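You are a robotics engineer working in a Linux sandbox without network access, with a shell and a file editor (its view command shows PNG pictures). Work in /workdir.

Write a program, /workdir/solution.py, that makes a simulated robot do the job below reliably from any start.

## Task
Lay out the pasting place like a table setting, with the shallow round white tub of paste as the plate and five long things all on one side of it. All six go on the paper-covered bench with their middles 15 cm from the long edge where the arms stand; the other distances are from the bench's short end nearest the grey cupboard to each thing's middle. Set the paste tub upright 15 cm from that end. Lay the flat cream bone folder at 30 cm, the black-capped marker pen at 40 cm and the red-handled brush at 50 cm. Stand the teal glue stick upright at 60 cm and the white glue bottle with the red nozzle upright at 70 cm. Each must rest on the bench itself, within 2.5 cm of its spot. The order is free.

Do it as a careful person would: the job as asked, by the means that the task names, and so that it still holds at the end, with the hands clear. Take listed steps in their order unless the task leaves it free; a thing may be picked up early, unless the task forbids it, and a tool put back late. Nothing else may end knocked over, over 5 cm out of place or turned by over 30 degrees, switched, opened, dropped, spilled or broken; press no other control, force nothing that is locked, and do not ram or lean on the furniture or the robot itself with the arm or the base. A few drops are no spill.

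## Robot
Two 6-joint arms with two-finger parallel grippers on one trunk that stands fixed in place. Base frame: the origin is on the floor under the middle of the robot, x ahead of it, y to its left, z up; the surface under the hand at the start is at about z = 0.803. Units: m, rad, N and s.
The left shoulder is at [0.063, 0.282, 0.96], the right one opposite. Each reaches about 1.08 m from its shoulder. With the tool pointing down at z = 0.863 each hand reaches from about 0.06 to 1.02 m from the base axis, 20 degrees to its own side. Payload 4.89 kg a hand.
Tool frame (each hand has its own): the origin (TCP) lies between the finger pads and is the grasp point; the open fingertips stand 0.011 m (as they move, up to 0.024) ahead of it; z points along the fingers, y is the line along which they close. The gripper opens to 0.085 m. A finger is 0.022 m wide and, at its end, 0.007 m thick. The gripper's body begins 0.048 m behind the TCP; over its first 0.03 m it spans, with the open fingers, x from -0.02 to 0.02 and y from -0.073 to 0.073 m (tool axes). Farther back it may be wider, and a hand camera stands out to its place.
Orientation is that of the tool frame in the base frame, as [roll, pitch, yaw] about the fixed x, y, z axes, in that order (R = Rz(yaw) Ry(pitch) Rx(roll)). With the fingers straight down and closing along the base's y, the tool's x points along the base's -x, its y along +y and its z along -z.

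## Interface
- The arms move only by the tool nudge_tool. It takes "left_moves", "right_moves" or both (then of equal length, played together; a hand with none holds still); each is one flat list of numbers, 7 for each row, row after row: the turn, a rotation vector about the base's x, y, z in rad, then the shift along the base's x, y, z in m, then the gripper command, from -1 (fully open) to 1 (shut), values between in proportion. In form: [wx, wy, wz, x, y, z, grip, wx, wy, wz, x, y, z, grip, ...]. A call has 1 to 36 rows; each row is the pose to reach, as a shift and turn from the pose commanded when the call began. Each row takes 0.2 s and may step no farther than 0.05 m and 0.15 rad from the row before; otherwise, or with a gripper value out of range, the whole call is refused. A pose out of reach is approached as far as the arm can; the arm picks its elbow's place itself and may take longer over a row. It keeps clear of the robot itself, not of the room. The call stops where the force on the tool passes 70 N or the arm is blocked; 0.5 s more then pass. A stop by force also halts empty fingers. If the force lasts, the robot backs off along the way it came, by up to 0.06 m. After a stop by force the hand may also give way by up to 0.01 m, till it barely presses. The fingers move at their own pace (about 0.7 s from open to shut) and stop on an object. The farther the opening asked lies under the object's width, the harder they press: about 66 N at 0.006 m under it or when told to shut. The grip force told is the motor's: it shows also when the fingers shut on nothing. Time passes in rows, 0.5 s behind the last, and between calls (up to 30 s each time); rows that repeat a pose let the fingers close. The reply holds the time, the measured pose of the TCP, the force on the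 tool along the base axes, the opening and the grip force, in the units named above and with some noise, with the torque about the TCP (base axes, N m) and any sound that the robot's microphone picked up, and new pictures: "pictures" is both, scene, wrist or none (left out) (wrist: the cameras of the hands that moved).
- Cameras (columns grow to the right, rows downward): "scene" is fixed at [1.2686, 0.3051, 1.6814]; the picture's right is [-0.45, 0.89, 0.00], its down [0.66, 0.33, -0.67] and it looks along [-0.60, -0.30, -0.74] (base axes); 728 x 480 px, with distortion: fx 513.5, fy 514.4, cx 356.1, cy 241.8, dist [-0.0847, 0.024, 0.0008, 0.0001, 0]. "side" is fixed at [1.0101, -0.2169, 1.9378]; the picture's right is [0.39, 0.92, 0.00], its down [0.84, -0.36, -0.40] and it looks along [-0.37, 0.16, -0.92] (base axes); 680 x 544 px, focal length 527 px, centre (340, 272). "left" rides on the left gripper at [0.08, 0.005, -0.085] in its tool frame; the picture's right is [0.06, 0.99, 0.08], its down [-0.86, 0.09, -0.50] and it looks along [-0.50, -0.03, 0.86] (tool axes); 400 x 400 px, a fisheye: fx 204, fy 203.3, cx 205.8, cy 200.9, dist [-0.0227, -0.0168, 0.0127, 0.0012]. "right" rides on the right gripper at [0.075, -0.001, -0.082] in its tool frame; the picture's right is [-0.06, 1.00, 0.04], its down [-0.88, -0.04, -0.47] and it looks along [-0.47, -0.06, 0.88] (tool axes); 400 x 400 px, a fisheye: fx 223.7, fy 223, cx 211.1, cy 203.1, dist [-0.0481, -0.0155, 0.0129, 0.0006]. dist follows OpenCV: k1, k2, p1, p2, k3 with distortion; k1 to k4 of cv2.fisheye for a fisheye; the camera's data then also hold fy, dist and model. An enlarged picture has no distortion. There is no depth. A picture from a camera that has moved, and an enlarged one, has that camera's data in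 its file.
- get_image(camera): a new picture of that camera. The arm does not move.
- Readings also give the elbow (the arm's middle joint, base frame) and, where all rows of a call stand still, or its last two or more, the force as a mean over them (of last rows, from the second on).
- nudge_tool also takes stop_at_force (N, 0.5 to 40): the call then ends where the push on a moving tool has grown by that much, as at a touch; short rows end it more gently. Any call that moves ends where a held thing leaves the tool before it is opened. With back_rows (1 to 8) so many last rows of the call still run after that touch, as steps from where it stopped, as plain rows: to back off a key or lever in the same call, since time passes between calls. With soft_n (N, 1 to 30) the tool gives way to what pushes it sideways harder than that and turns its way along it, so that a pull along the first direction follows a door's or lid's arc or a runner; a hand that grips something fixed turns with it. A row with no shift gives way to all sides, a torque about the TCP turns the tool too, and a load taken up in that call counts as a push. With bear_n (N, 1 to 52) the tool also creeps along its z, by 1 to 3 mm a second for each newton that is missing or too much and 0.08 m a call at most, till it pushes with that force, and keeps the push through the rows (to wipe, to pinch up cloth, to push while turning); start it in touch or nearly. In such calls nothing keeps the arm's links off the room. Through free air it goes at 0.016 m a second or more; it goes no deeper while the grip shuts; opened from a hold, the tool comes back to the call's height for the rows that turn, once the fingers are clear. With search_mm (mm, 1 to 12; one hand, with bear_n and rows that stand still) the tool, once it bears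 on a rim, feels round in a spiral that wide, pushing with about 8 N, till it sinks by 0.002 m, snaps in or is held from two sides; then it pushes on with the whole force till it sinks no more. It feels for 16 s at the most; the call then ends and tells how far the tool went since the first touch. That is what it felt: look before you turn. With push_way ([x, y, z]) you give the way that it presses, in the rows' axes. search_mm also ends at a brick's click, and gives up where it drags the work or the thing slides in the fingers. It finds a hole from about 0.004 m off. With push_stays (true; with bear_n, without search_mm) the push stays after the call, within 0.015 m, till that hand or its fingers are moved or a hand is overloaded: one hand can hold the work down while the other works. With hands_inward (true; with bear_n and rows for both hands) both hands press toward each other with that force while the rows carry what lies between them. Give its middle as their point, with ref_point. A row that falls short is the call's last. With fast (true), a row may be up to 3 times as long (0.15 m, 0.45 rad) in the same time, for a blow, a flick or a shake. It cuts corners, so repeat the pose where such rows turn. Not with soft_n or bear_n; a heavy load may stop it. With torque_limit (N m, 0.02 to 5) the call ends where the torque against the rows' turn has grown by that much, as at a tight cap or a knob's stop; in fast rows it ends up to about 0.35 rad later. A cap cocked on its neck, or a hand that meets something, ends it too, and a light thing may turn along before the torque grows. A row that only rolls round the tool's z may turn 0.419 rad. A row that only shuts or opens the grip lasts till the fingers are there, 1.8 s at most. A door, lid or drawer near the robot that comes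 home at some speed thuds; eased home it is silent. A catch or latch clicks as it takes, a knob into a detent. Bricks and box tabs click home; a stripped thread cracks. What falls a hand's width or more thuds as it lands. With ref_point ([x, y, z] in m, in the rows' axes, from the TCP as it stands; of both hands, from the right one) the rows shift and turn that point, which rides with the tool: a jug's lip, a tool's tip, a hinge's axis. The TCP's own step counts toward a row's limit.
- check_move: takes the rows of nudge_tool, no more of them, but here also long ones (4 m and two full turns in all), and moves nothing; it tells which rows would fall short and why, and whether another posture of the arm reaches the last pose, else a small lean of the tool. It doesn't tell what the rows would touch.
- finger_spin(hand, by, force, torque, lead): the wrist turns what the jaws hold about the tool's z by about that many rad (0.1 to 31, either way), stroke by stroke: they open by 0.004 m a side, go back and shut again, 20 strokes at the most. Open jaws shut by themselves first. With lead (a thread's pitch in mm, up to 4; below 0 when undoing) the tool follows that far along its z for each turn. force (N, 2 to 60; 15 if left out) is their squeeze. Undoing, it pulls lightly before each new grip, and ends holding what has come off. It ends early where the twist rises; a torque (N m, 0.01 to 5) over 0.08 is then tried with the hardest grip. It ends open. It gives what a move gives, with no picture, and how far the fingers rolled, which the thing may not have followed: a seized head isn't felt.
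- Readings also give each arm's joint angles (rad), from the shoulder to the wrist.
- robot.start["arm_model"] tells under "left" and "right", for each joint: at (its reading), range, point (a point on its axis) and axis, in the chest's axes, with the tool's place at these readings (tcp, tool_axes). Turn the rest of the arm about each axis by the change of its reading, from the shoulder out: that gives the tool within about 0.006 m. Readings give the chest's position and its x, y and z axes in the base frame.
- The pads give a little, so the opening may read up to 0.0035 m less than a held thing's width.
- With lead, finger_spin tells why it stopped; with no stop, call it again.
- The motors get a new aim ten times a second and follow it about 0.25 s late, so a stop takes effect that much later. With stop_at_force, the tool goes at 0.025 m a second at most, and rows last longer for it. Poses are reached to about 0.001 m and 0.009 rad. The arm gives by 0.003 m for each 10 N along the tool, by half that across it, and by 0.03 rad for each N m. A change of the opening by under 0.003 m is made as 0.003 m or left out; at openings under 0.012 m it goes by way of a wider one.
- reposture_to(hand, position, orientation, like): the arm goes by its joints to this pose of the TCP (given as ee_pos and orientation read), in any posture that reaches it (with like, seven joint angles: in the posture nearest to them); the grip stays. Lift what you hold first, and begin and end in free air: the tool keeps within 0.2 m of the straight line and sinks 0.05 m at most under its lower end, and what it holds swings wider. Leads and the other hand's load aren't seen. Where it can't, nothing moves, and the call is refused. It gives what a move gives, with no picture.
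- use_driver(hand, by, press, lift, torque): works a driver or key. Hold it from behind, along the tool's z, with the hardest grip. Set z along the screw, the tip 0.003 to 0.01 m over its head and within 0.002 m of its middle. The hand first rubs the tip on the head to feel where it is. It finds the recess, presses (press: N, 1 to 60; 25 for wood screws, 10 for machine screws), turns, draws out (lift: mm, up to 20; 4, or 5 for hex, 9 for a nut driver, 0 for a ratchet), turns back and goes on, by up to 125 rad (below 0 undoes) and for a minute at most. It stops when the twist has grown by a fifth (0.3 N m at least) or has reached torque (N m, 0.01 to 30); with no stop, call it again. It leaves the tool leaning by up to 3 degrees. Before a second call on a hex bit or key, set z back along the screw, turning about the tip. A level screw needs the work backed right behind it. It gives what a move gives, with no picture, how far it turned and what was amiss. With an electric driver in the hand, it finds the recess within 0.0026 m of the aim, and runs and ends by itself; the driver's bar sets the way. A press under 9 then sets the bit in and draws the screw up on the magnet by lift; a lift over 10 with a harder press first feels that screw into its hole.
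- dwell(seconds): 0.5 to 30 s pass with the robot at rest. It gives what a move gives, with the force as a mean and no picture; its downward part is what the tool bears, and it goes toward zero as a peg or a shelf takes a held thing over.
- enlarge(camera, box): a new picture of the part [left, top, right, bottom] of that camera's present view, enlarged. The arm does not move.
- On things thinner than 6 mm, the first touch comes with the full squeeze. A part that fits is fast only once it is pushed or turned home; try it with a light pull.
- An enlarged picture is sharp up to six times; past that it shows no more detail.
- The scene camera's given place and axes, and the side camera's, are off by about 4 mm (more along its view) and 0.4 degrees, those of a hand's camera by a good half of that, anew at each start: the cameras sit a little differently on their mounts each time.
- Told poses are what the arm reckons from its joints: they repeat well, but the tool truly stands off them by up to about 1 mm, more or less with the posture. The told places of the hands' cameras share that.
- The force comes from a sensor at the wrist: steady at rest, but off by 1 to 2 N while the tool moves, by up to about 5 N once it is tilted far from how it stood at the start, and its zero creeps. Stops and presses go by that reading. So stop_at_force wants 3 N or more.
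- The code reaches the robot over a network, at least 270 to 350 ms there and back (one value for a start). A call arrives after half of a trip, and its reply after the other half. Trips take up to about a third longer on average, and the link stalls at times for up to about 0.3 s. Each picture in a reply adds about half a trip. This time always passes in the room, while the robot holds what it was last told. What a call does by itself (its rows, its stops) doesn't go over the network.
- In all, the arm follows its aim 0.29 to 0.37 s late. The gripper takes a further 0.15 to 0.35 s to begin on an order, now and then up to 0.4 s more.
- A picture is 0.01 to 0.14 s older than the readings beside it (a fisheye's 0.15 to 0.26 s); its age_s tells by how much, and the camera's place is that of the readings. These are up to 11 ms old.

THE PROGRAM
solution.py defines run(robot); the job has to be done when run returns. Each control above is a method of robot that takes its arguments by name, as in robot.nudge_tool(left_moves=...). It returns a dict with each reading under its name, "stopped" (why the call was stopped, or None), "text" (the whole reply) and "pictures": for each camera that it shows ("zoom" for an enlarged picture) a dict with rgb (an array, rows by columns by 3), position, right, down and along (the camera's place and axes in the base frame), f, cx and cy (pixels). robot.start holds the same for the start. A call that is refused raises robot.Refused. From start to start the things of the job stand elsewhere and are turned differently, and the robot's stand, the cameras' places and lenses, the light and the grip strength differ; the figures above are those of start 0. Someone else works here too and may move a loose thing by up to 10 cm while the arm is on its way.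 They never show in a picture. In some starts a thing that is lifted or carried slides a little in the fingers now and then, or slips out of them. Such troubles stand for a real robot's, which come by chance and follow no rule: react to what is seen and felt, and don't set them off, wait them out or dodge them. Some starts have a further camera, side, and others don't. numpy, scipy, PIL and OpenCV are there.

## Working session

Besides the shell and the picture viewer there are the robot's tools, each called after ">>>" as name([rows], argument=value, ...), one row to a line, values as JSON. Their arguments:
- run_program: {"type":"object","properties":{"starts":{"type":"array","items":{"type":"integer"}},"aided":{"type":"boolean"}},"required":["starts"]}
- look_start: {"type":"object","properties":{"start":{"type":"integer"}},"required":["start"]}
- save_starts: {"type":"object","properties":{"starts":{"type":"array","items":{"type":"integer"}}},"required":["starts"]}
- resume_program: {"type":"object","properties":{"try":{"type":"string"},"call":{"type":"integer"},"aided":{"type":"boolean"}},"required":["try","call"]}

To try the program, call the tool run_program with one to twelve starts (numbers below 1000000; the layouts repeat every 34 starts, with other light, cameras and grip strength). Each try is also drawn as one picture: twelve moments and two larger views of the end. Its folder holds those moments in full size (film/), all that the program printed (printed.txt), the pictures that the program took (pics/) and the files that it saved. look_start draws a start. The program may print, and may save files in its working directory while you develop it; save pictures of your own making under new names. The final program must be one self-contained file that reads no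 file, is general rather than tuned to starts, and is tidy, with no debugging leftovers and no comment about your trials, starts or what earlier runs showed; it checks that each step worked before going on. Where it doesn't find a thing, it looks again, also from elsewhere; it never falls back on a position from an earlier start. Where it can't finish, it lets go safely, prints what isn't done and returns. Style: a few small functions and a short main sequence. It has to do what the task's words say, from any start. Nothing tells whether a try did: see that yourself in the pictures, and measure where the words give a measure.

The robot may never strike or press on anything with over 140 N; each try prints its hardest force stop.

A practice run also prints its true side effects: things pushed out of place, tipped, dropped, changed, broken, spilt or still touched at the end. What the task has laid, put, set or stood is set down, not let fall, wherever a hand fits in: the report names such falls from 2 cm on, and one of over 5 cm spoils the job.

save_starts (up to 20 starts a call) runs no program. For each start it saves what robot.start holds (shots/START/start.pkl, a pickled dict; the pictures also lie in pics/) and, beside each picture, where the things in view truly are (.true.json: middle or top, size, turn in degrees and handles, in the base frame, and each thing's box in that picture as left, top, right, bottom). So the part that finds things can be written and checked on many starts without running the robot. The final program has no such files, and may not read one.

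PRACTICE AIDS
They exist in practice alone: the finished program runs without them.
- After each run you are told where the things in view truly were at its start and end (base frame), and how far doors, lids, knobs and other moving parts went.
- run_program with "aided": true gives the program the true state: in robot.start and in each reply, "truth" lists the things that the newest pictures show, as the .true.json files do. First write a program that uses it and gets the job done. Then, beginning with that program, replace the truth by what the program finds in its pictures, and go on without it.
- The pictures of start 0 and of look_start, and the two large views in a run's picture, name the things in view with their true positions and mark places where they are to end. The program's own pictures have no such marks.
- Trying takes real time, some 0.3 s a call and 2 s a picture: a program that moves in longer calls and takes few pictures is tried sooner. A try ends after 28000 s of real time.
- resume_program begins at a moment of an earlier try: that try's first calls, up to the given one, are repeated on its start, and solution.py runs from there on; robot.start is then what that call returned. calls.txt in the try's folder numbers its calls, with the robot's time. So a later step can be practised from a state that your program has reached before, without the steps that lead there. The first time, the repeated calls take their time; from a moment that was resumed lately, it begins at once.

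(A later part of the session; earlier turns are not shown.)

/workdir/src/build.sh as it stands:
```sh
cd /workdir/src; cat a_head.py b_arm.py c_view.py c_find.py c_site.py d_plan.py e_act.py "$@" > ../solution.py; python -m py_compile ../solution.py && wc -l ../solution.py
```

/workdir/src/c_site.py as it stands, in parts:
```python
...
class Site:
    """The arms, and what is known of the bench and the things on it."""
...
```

```bash
cd /workdir; ls runs | tail -30; for d in runs/011_start11 runs/011_start13; do echo == $d; grep -v '^    near\|^goto' $d/trace.txt | cut -c1-190 | head -70; done
```

```text
007_start30
007_start31
007_start32
007_start33
007_start9
008_start10
008_start18
008_start23
008_start4
009_start103
009_start107
009_start108
009_start109
009_start117
009_start118
009_start121
009_start124
009_start127
009_start128
009_start130
009_start131
010_start11
010_start12
010_start13
010_start8
011_start11
011_start12
011_start13
011_start14
011_start17
== runs/011_start11
    survey | tub 0.70 e1 | folder 0.81 e0 | pen 0.81 e2 | brush 0.77 e2 | stick 0.81 e1 | bottle 0.85 e1 cpu 13.3 call 21
TOPPLED 31
    survey | tub 0.71 e1 | folder 0.81 e0 | pen 0.74 e2 | brush 0.77 e2 | stick_LYING 0.53 e1 | bottle_LYING 0.73 e4 | tub 0.71 e1 | folder 0.81 e0 | pen 0.73 e2 | brush 0.78 e2 | stick_LYIN
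    glue bottle | tub 0.66 e1 | folder 0.69 e1 | pen 0.77 e1 | brush 0.80 e2 | bottle_LYING 0.80 e4 cpu 0.8 call 76
PLAN glue bottle right cost 1.66 grip (-0.005, 0, 0.027) open 0.085 [ 0.607 -0.147  0.835  0.96   0.6    0.   ] [ 0.583 -0.158  0.889  0.256 -0.971  0.   ] cpu 0.0
    glue bottle | tub 0.67 e1 | folder 0.73 e1 | pen 0.61 e6 | brush 0.80 e2 | bottle_LYING 0.50 e41 cpu 0.8 call 81
  lift 0.069 legs 1 cpu 0.0 pick dz -0.0001 w 0.0624 set dz 0.0051 w 0.0624
    glue bottle | tub 0.66 e1 | folder 0.73 e1 | pen 0.78 e1 | brush 0.80 e2 | bottle 0.83 e1 cpu 0.8 call 90
    survey | tub 0.71 e1 | folder 0.81 e0 | pen 0.79 e2 | brush 0.77 e2 | stick_LYING 0.79 e2 | bottle 0.84 e0 cpu 9.6 call 111
    marker pen | tub 0.66 e1 | folder 0.77 e0 | pen 0.80 e1 | brush 0.79 e2 | stick_LYING 0.81 e1 | bottle 0.69 e2 cpu 0.9 call 115
PLAN marker pen left cost 1.12 grip (0, 0, 0.009) open 0.047 [ 0.677 -0.04   0.829  1.588  0.     0.   ] [0.721 0.392 0.829 1.565 0.    0.   ] cpu 0.2
  lift 0.015 legs 2 cpu 0.3 pick dz -0.0005 w 0.0163 set dz -0.0008 w 0.0163
    marker pen | tub 0.48 e2 | folder 0.72 e1 | pen 0.83 e1 | brush 0.80 e2 | stick_LYING 0.77 e1 | bottle 0.82 e1 cpu 0.9 call 132
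    glue stick | tub 0.68 e1 | folder 0.75 e1 | pen 0.81 e1 | brush 0.80 e2 | stick_LYING 0.74 e3 | bottle 0.70 e3 cpu 0.9 call 137
PLAN glue stick right cost 2.48 grip (0.01, 0, 0.012) open 0.040 [ 0.657 -0.127  0.83  -0.436  0.2    0.   ] [ 0.778 -0.051  0.83  -1.577  0.2    0.   ] cpu 0.4
  lift 0.015 legs 2 cpu 0.1 pick dz -0.0012 w 0.0250 set dz -0.0011 w 0.0250
    glue stick | tub 0.67 e2 | folder 0.82 e0 | pen 0.81 e1 | brush 0.80 e2 | stick_LYING 0.76 e3 | bottle_LYING 0.66 e94 cpu 1.0 call 153
    glue stick | tub 0.64 e1 | folder 0.74 e0 | pen 0.78 e2 | brush 0.58 e3 | stick_LYING 0.74 e2 | bottle 0.82 e1 cpu 0.9 call 158
PLAN glue stick left cost 2.17 grip (0.01, 0, 0.012) open 0.054 [ 0.78  -0.037  0.831  1.553  0.6    0.   ] [ 0.575 -0.049  0.872 -0.53  -0.971  0.   ] cpu 0.1
  lift 0.057 legs 1 cpu 0.1 pick dz -0.0009 w 0.0250 set dz -0.0060 w 0.0250
    glue stick | tub 0.68 e1 | folder 0.73 e1 | pen 0.82 e0 | brush 0.80 e2 | stick 0.81 e1 | bottle 0.83 e1 cpu 0.9 call 175
    survey | tub 0.70 e1 | folder 0.81 e0 | pen 0.81 e1 | brush 0.77 e2 | stick 0.80 e0 | bottle 0.84 e0 cpu 9.1 call 195
All six things are in place.
TOPPLED 205
    survey | tub 0.71 e1 | folder 0.81 e0 | pen 0.81 e1 | brush 0.77 e2 | stick_LYING 0.80 e1 | bottle_LYING 0.74 e1 cpu 9.0 call 226
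    glue stick | tub 0.66 e1 | folder 0.73 e1 | pen 0.81 e1 | brush 0.80 e2 | stick_LYING 0.80 e2 | bottle_LYING 0.79 e2 cpu 0.9 call 230
PLAN glue stick right cost 1.72 grip (0.01, 0, 0.012) open 0.054 [ 0.524 -0.109  0.831  0.646 -0.6    0.   ] [ 0.588 -0.042  0.872  1.565  0.971  0.   ] cpu 0.1
  lift 0.057 legs 1 cpu 0.0 pick dz -0.0010 w 0.0253 set dz -0.0019 w 0.0250
    glue stick | tub 0.70 e1 | folder 0.73 e1 | pen 0.81 e0 | brush 0.78 e3 | stick 0.81 e1 | bottle_LYING 0.77 e2 cpu 0.9 call 246
    glue bottle | tub 0.66 e1 | folder 0.78 e0 | pen 0.81 e1 | brush 0.80 e2 | stick 0.83 e1 | bottle_LYING 0.77 e2 cpu 0.9 call 251
PLAN glue bottle right cost 1.29 grip (-0.005, 0, 0.027) open 0.085 [ 0.691 -0.118  0.836  0.314  0.     0.   ] [ 0.838 -0.014  0.836  1.565  0.     0.   ] cpu 0.5
    glue bottle | tub 0.66 e1 | folder 0.72 e1 | pen 0.81 e1 | brush 0.80 e2 | stick 0.79 e1 | bottle_LYING 0.76 e1 cpu 0.9 call 256
  lift 0.015 legs 2 cpu 0.1 pick dz 0.0009 w 0.0624 set dz 0.0039 w 0.0621
    glue bottle | tub 0.63 e1 | folder 0.76 e1 | pen 0.81 e0 | brush 0.80 e3 | stick 0.81 e1 | bottle_LYING 0.76 e5 cpu 0.9 call 265
    glue bottle | tub 0.56 e1 | folder 0.71 e1 | pen 0.72 e2 | brush 0.33 e99 | stick 0.80 e1 | bottle_LYING 0.80 e6 cpu 0.9 call 270
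PLAN glue bottle left cost 2.19 grip (-0.005, 0, 0.027) open 0.085 [ 0.834 -0.008  0.835  1.501  0.6    0.   ] [ 0.583 -0.156  0.889 -0.268 -0.971  0.   ] cpu 0.1
    glue bottle | tub 0.70 e0 | folder 0.49 e1 | pen 0.79 e1 | brush 0.33 e92 | stick 0.80 e1 | bottle_LYING 0.54 e78 cpu 0.9 call 275
  lift 0.069 legs 2 cpu 0.1 pick dz 0.0014 w 0.0634 set dz 0.0059 w 0.0634
    glue bottle | tub 0.67 e1 | folder 0.73 e1 | pen 0.81 e0 | brush 0.80 e2 | stick 0.81 e1 | bottle 0.83 e1 cpu 0.9 call 285
    survey | tub 0.71 e1 | folder 0.81 e0 | pen 0.81 e1 | brush 0.77 e2 | stick 0.80 e0 | bottle 0.84 e0 cpu 8.8 call 305
All six things are in place.
TOPPLED 315
    survey | tub 0.71 e1 | folder 0.81 e0 | pen 0.81 e1 | brush 0.77 e2 | stick_LYING 0.79 e2 | bottle_LYING 0.76 e3 cpu 8.8 call 336
    glue bottle | tub 0.66 e1 | folder 0.72 e1 | pen 0.81 e1 | brush 0.80 e2 | stick_LYING 0.78 e3 | bottle_LYING 0.79 e2 cpu 0.9 call 340
PLAN glue bottle right cost 2.63 grip (-0.035, 0, 0.027) open 0.081 [ 0.649 -0.193  0.835 -0.628  0.6    0.   ] [ 0.583 -0.157  0.859 -0.006 -0.971  0.   ] cpu 0.1
  lift 0.039 legs 1 cpu 0.1 pick dz -0.0001 w 0.0624 set dz 0.0051 w 0.0614
    glue bottle | tub 0.67 e1 | folder 0.75 e1 | pen 0.81 e0 | brush 0.80 e2 | stick_LYING 0.70 e2 | bottle_LYING 0.80 e2 cpu 0.8 call 354
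Looking again: the glue bottle is not seen where it should be.
    survey | tub 0.71 e1 | folder 0.81 e0 | pen 0.81 e1 | brush 0.77 e2 | stick_LYING 0.79 e2 | bottle_LYING 0.76 e4 cpu 9.5 call 375
    glue stick | tub 0.66 e1 | folder 0.75 e0 | pen 0.81 e1 | brush 0.80 e2 | stick_LYING 0.73 e1 | bottle_LYING 0.78 e3 cpu 1.0 call 379
PLAN glue stick right cost 0.97 grip (0.01, 0, 0.012) open 0.054 [ 0.658 -0.043  0.829  0.209  0.     0.   ] [ 0.778 -0.048  0.829  1.565  0.     0.   ] cpu 0.5
  lift 0.015 legs 1 cpu 0.1 pick dz -0.0009 w 0.0250 set dz -0.0008 w 0.0250
    glue stick | tub 0.66 e1 | folder 0.77 e0 | pen 0.81 e0 | brush 0.80 e2 | stick_LYING 0.76 e2 | bottle_LYING 0.82 e2 cpu 0.9 call 395
    glue stick | tub 0.66 e0 | folder 0.77 e0 | pen 0.78 e2 | brush 0.56 e2 | stick_LYING 0.73 e1 | bottle_LYING 0.79 e2 cpu 0.9 call 400
PLAN glue stick left cost 2.17 grip (0.01, 0, 0.012) open 0.054 [ 0.779 -0.041  0.831  1.553  0.6    0.   ] [ 0.575 -0.049  0.872 -0.53  -0.971  0.   ] cpu 0.1
  lift 0.057 legs 1 cpu 0.1 pick dz -0.0011 w 0.0250 set dz -0.0053 w 0.0250
    glue stick | tub 0.68 e1 | folder 0.74 e1 | pen 0.82 e0 | brush 0.80 e2 | stick 0.80 e1 | bottle_LYING 0.80 e2 cpu 0.9 call 417
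    glue bottle | tub 0.68 e1 | folder 0.74 e1 | pen 0.81 e0 | brush 0.80 e3 | stick 0.78 e2 | bottle_LYING 0.76 e3 cpu 0.9 call 422
PLAN glue bottle right cost 1.28 grip (-0.005, 0, 0.027) open 0.085 [ 0.672 -0.171  0.836 -0.087  0.     0.   ] [ 0.838 -0.014  0.836  1.565  0.     0.   ] cpu 0.7
    glue bottle | tub 0.66 e1 | folder 0.73 e1 | pen 0.81 e1 | brush 0.80 e2 | stick 0.79 e1 | bottle_LYING 0.76 e2 cpu 0.9 call 427
  lift 0.015 legs 2 cpu 0.1 pick dz 0.0010 w 0.0624 set dz 0.0011 w 0.0624
    glue bottle | tub 0.64 e2 | folder 0.76 e1 | pen 0.81 e1 | brush 0.80 e2 | stick 0.80 e1 | bottle_LYING 0.76 e5 cpu 1.0 call 436
    glue bottle | tub 0.58 e1 | folder 0.68 e0 | pen 0.72 e2 | brush 0.31 e93 | stick 0.79 e1 | bottle_LYING 0.80 e1 cpu 1.0 call 442
PLAN glue bottle left cost 2.20 grip (-0.005, 0, 0.027) open 0.085 [ 0.838 -0.012  0.835  1.536  0.6    0.   ] [ 0.583 -0.156  0.889 -0.268 -0.971  0.   ] cpu 0.1
    glue bottle | tub 0.71 e1 | folder 0.41 e15 | pen 0.80 e2 | brush 0.32 e92 | stick 0.79 e2 | bottle_LYING 0.53 e75 cpu 0.9 call 447
  lift 0.069 legs 2 cpu 0.1 pick dz 0.0010 w 0.0614 set dz 0.0152 w 0.0611
    glue bottle | tub 0.67 e1 | folder 0.73 e1 | pen 0.82 e1 | brush 0.80 e2 | stick 0.80 e2 | bottle 0.83 e0 cpu 1.0 call 457
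    survey | tub 0.71 e1 | folder 0.81 e0 | pen 0.81 e1 | brush 0.77 e2 | stick 0.80 e1 | bottle 0.84 e0 cpu 9.5 call 477
All six things are in place.
== runs/011_start13
    survey | tub 0.71 e0 | folder 0.73 e2 | pen 0.74 e1 | brush 0.78 e2 | stick 0.83 e0 | bottle 0.83 e1 cpu 12.5 call 21
TOPPLED 31
    survey | tub 0.71 e0 | folder 0.73 e2 | pen 0.74 e1 | brush 0.79 e2 | stick_LYING 0.77 e1 | bottle_LYING 0.79 e0 cpu 9.6 call 52
    glue bottle | tub 0.58 e2 | folder 0.60 e1 | pen 0.70 e2 | brush 0.79 e2 | stick_LYING 0.76 e2 | bottle_LYING 0.77 e2 cpu 0.9 call 56
PLAN glue bottle right cost 7.00 grip (-0.035, 0, 0.027) open 0.085 [ 0.689 -0.307  0.84   0.785  0.6    0.   ] [ 0.559 -0.126  0.864  0.562 -0.971  0.   ] cpu 0.2
    glue bottle | tub 0.58 e2 | folder 0.58 e1 | pen 0.71 e2 | brush 0.78 e2 | stick_LYING 0.76 e1 | bottle_LYING 0.31 e56 cpu 0.9 call 61
  lift 0.039 legs 2 cpu 0.2 pick dz 0.0009 w 0.0640 set dz 0.0030 w 0.0640
    glue bottle | tub 0.58 e2 | folder 0.58 e1 | pen 0.72 e0 | brush 0.78 e2 | stick_LYING 0.75 e0 | bottle 0.82 e0 cpu 0.9 call 71
    glue stick | tub 0.49 e1 | folder 0.44 e1 | pen 0.71 e0 | brush 0.71 e1 | stick_LYING 0.75 e3 | bottle 0.82 e1 cpu 0.9 call 77
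PLAN glue stick left cost 1.54 grip (0.01, 0, 0.012) open 0.054 [ 0.837 -0.043  0.836  0.035 -0.2    0.   ] [ 0.732  0.441  0.836  1.609 -0.2    0.   ] cpu 0.7
  lift 0.035 legs 1 cpu 1.3 pick dz -0.0012 w 0.0252 set dz -0.0014 w 0.0244
    glue stick | tub 0.57 e1 | folder 0.58 e0 | pen 0.72 e1 | brush 0.78 e2 | stick_LYING 0.78 e1 | bottle 0.81 e1 cpu 1.0 call 95
    glue stick | tub 0.66 e2 | folder 0.59 e1 | pen 0.72 e0 | brush 0.78 e2 | stick_LYING 0.76 e3 | bottle 0.81 e0 cpu 0.9 call 99
PLAN glue stick left cost 1.93 grip (0.01, 0, 0.012) open 0.054 [0.73  0.453 0.836 1.641 0.6   0.   ] [ 0.547 -0.016  0.878 -0.486 -0.971  0.   ] cpu 0.1
  lift 0.057 legs 2 cpu 0.2 pick dz -0.0005 w 0.0248 set dz -0.0058 w 0.0248
    glue stick | tub 0.51 e2 | folder 0.62 e1 | pen 0.72 e1 | brush 0.79 e2 | stick 0.81 e0 | bottle 0.81 e1 cpu 0.9 call 116
    survey | tub 0.71 e0 | folder 0.74 e2 | pen 0.74 e1 | brush 0.78 e3 | stick 0.82 e1 | bottle 0.83 e1 cpu 9.4 call 136
All six things are in place.
TOPPLED 146
    survey | tub 0.71 e0 | folder 0.73 e1 | pen 0.74 e1 | brush 0.78 e2 | stick_LYING 0.78 e1 | bottle_LYING 0.78 e7 cpu 9.1 call 167
    glue bottle | tub 0.60 e2 | folder 0.60 e1 | pen 0.72 e1 | brush 0.78 e2 | stick_LYING 0.74 e1 | bottle_LYING 0.74 e8 cpu 0.9 call 171
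PLAN glue bottle right cost 1.71 grip (-0.005, 0, 0.027) open 0.085 [ 0.473 -0.185  0.84   0.768 -0.6    0.   ] [ 0.566 -0.119  0.894  1.085  0.971  0.   ] cpu 0.1
    glue bottle | tub 0.59 e2 | folder 0.59 e0 | pen 0.72 e1 | brush 0.78 e2 | stick_LYING 0.74 e1 | bottle_LYING 0.65 e8 cpu 0.9 call 176
  lift 0.069 legs 1 cpu 0.0 pick dz 0.0006 w 0.0649 STOP 178 stopped in row 7 (right hand): the held thing left the tool; the commanded pose is now the measured one
Looking again: the glue bottle slipped out of the fingers.
    survey | tub 0.72 e0 | folder 0.73 e2 | pen 0.74 e1 | brush 0.78 e2 | stick_LYING 0.79 e1 | bottle_LYING 0.78 e6 cpu 9.4 call 202
    glue bottle | tub 0.49 e2 | folder 0.59 e0 | pen 0.72 e1 | brush 0.79 e2 | stick_LYING 0.74 e1 | bottle_LYING 0.74 e8 cpu 0.9 call 207
PLAN glue bottle left cost 2.10 grip (-0.005, 0, 0.027) open 0.085 [ 0.458 -0.195  0.84   0.733 -0.6    0.   ] [ 0.568 -0.121  0.894  0.562  0.971  0.   ] cpu 0.1
    glue bottle | tub 0.49 e2 | folder 0.59 e0 | pen 0.72 e1 | brush 0.79 e2 | stick_LYING 0.74 e1 | bottle_LYING 0.64 e9 cpu 1.0 call 212
  lift 0.069 legs 1 cpu 0.1 pick dz 0.0004 w 0.0645 set dz 0.0062 w 0.0640
    glue bottle | tub 0.49 e2 | folder 0.59 e1 | pen 0.60 e1 | brush 0.74 e2 | stick_LYING 0.69 e3 | bottle_LYING 0.79 e1 cpu 0.9 call 221
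Looking again: the glue bottle is not seen where it should be.
    survey | tub 0.71 e0 | folder 0.73 e2 | pen 0.66 e3 | brush 0.78 e2 | stick_LYING 0.79 e1 | bottle_LYING 0.79 e2 cpu 8.7 call 241
    glue stick | tub 0.57 e2 | folder 0.59 e0 | pen 0.57 e1 | brush 0.78 e2 | stick_LYING 0.74 e1 | bottle_LYING 0.77 e4 cpu 0.9 call 245
PLAN glue stick right cost 2.61 grip (0.025, 0, 0.012) open 0.054 [ 0.473 -0.074  0.835  0.524 -0.8    0.   ] [ 0.573 -0.026  0.896 -0.224  0.771  0.   ] cpu 0.3
  lift 0.077 legs 2 cpu 0.0 pick dz -0.0007 w 0.0252 set dz -0.0037 w 0.0248
    glue stick | tub 0.58 e2 | folder 0.64 e1 | pen 0.74 e2 | brush 0.78 e2 | stick 0.80 e1 | bottle_LYING 0.73 e2 cpu 0.8 call 262
    marker pen | tub 0.57 e1 | folder 0.59 e2 | pen 0.74 e2 | brush 0.77 e2 | stick 0.85 e0 | bottle_LYING 0.81 e1 cpu 0.9 call 267
PLAN marker pen left cost 1.06 grip (0, 0, 0.009) open 0.047 [0.637 0.017 0.834 1.658 0.    0.   ] [0.733 0.434 0.834 1.609 0.    0.   ] cpu 0.2
  lift 0.015 legs 4 cpu 0.7 pick dz -0.0011 w 0.0164 set dz 0.0014 w 0.0164
    marker pen | tub 0.34 e109 | folder 0.61 e0 | pen 0.80 e1 | brush 0.77 e2 | stick 0.81 e1 | bottle_LYING 0.76 e2 cpu 0.9 call 284
    glue bottle | tub 0.58 e2 | folder 0.64 e0 | pen 0.80 e1 | brush 0.78 e2 | stick 0.83 e1 | bottle_LYING 0.72 e1 cpu 0.9 call 289
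PLAN glue bottle right cost 1.03 grip (-0.035, 0, 0.027) open 0.085 [ 0.569 -0.121  0.841  0.663  0.     0.   ] [0.809 0.001 0.841 1.609 0.    0.   ] cpu 0.5
    glue bottle | tub 0.57 e2 | folder 0.62 e0 | pen 0.79 e1 | brush 0.79 e2 | stick 0.61 e2 | bottle_LYING 0.73 e4 cpu 0.9 call 294
  lift 0.015 legs 3 cpu 0.2 pick dz 0.0006 w 0.0636 set dz 0.0008 w 0.0636
    glue bottle | tub 0.55 e2 | folder 0.66 e1 | pen 0.80 e1 | brush 0.78 e3 | stick 0.81 e0 | bottle_LYING 0.75 e1 cpu 0.9 call 303
    glue bottle | tub 0.54 e2 | folder 0.54 e1 | pen 0.71 e2 | brush 0.75 e2 | stick 0.80 e1 | bottle_LYING 0.76 e1 cpu 0.9 call 308
PLAN glue bottle left cost 2.16 grip (-0.005, 0, 0.027) open 0.085 [0.807 0.033 0.84  1.606 0.6   0.   ] [ 0.559 -0.122  0.894 -0.224 -0.971  0.   ] cpu 0.1
    glue bottle | tub 0.48 e1 | folder 0.44 e3 | pen 0.74 e2 | brush 0.65 e2 | stick 0.81 e0 | bottle_LYING 0.52 e2 cpu 0.9 call 313
  lift 0.069 legs 2 cpu 0.1 pick dz 0.0004 w 0.0636 set dz 0.0157 w 0.0628
    glue bottle | tub 0.49 e2 | folder 0.61 e1 | pen 0.79 e1 | brush 0.79 e2 | stick 0.81 e0 | bottle 0.81 e0 cpu 0.9 call 323
    survey | tub 0.71 e0 | folder 0.77 e1 | pen 0.81 e2 | brush 0.78 e2 | stick 0.82 e1 | bottle 0.83 e1 cpu 8.7 call 343
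All six things are in place.
TOPPLED 353
    survey | tub 0.71 e0 | folder 0.77 e1 | pen 0.81 e2 | brush 0.78 e2 | stick_LYING 0.78 e0 | bottle_LYING 0.72 e8 cpu 9.6 call 374
    glue stick | tub 0.58 e2 | folder 0.73 e1 | pen 0.80 e1 | brush 0.79 e2 | stick_LYING 0.68 e1 | bottle_LYING 0.41 e110 cpu 0.9 call 378
PLAN glue stick right cost 1.71 grip (0.01, 0, 0.012) open 0.054 [ 0.639 -0.043  0.836 -0.262  0.6    0.   ] [ 0.545 -0.028  0.878  0.3   -0.971  0.   ] cpu 0.1
  lift 0.057 legs 1 cpu 0.0 pick dz -0.0011 w 0.0248 set dz -0.0053 w 0.0248
    glue stick | tub 0.57 e2 | folder 0.63 e1 | pen 0.79 e1 | brush 0.78 e2 | stick 0.80 e1 | bottle_LYING 0.72 e7 cpu 0.9 call 394
    glue bottle | tub 0.58 e2 | folder 0.62 e1 | pen 0.79 e1 | brush 0.79 e2 | stick 0.80 e0 | bottle_LYING 0.72 e8 cpu 0.9 call 398
PLAN glue bottle right cost 1.63 grip (-0.005, 0, 0.027) open 0.085 [ 0.552 -0.243  0.84   1.257 -0.6    0.   ] [ 0.566 -0.119  0.894  1.085  0.971  0.   ] cpu 0.0
    glue bottle | tub 0.59 e2 | folder 0.62 e1 | pen 0.79 e1 | brush 0.79 e2 | stick 0.80 e0 | bottle_LYING 0.61 e9 cpu 0.9 call 403
Looking again: the glue bottle has moved.
    survey | tub 0.71 e0 | folder 0.77 e1 | pen 0.81 e2 | brush 0.78 e2 | stick 0.82 e1 | bottle_LYING 0.73 e8 cpu 9.8 call 428
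    glue bottle | tub 0.57 e2 | folder 0.61 e1 | pen 0.80 e1 | brush 0.79 e2 | stick 0.80 e1 | bottle_LYING 0.70 e3 cpu 1.0 call 433
PLAN glue bottle right cost 2.66 grip (-0.005, 0, 0.027) open 0.085 [ 0.547 -0.241  0.84   1.326 -0.6    0.   ] [ 0.566 -0.119  0.894  1.085  0.971  0.   ] cpu 0.1
    glue bottle | tub 0.58 e2 | folder 0.62 e1 | pen 0.79 e1 | brush 0.79 e2 | stick 0.80 e0 | bottle_LYING 0.64 e11 cpu 0.9 call 438
  lift 0.069 legs 1 cpu 0.1 pick dz 0.0001 w 0.0416 set dz -0.0007 w 0.0416
    glue bottle | tub 0.56 e2 | folder 0.54 e1 | pen 0.81 e1 | brush 0.78 e2 | stick_LYING 0.37 e18 | bottle 0.81 e0 cpu 0.9 call 447
    survey | tub 0.71 e0 | folder 0.77 e1 | pen 0.81 e2 | brush 0.78 e3 | stick 0.82 e1 | bottle 0.83 e0 cpu 9.3 call 469
```

View /workdir/start0/pics/000_scene.png

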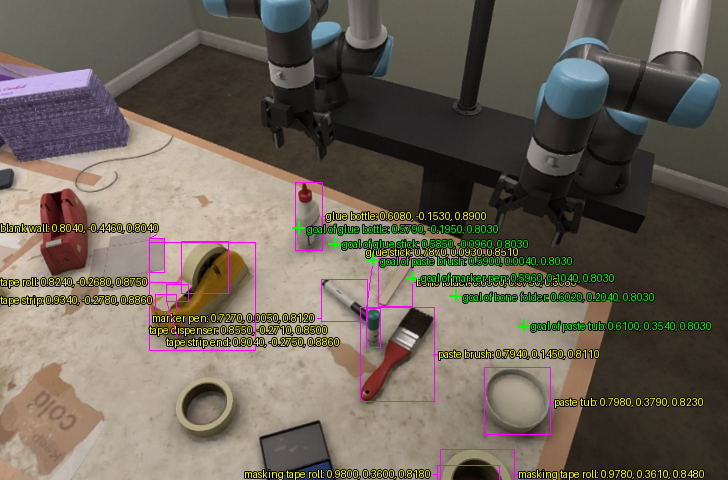

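```bash
cd /workdir/src; cat > z_noside.py <<'EOF'


_init=Site.__init__
def _no_side(self,robot):
    _init(self,robot); print('cameras',self.fixed_cameras); self.fixed_cameras=['scene']
Site.__init__=_no_side
EOF
sh build.sh z_trace.py z_noside.py
```

```text
921 ../solution.py
```

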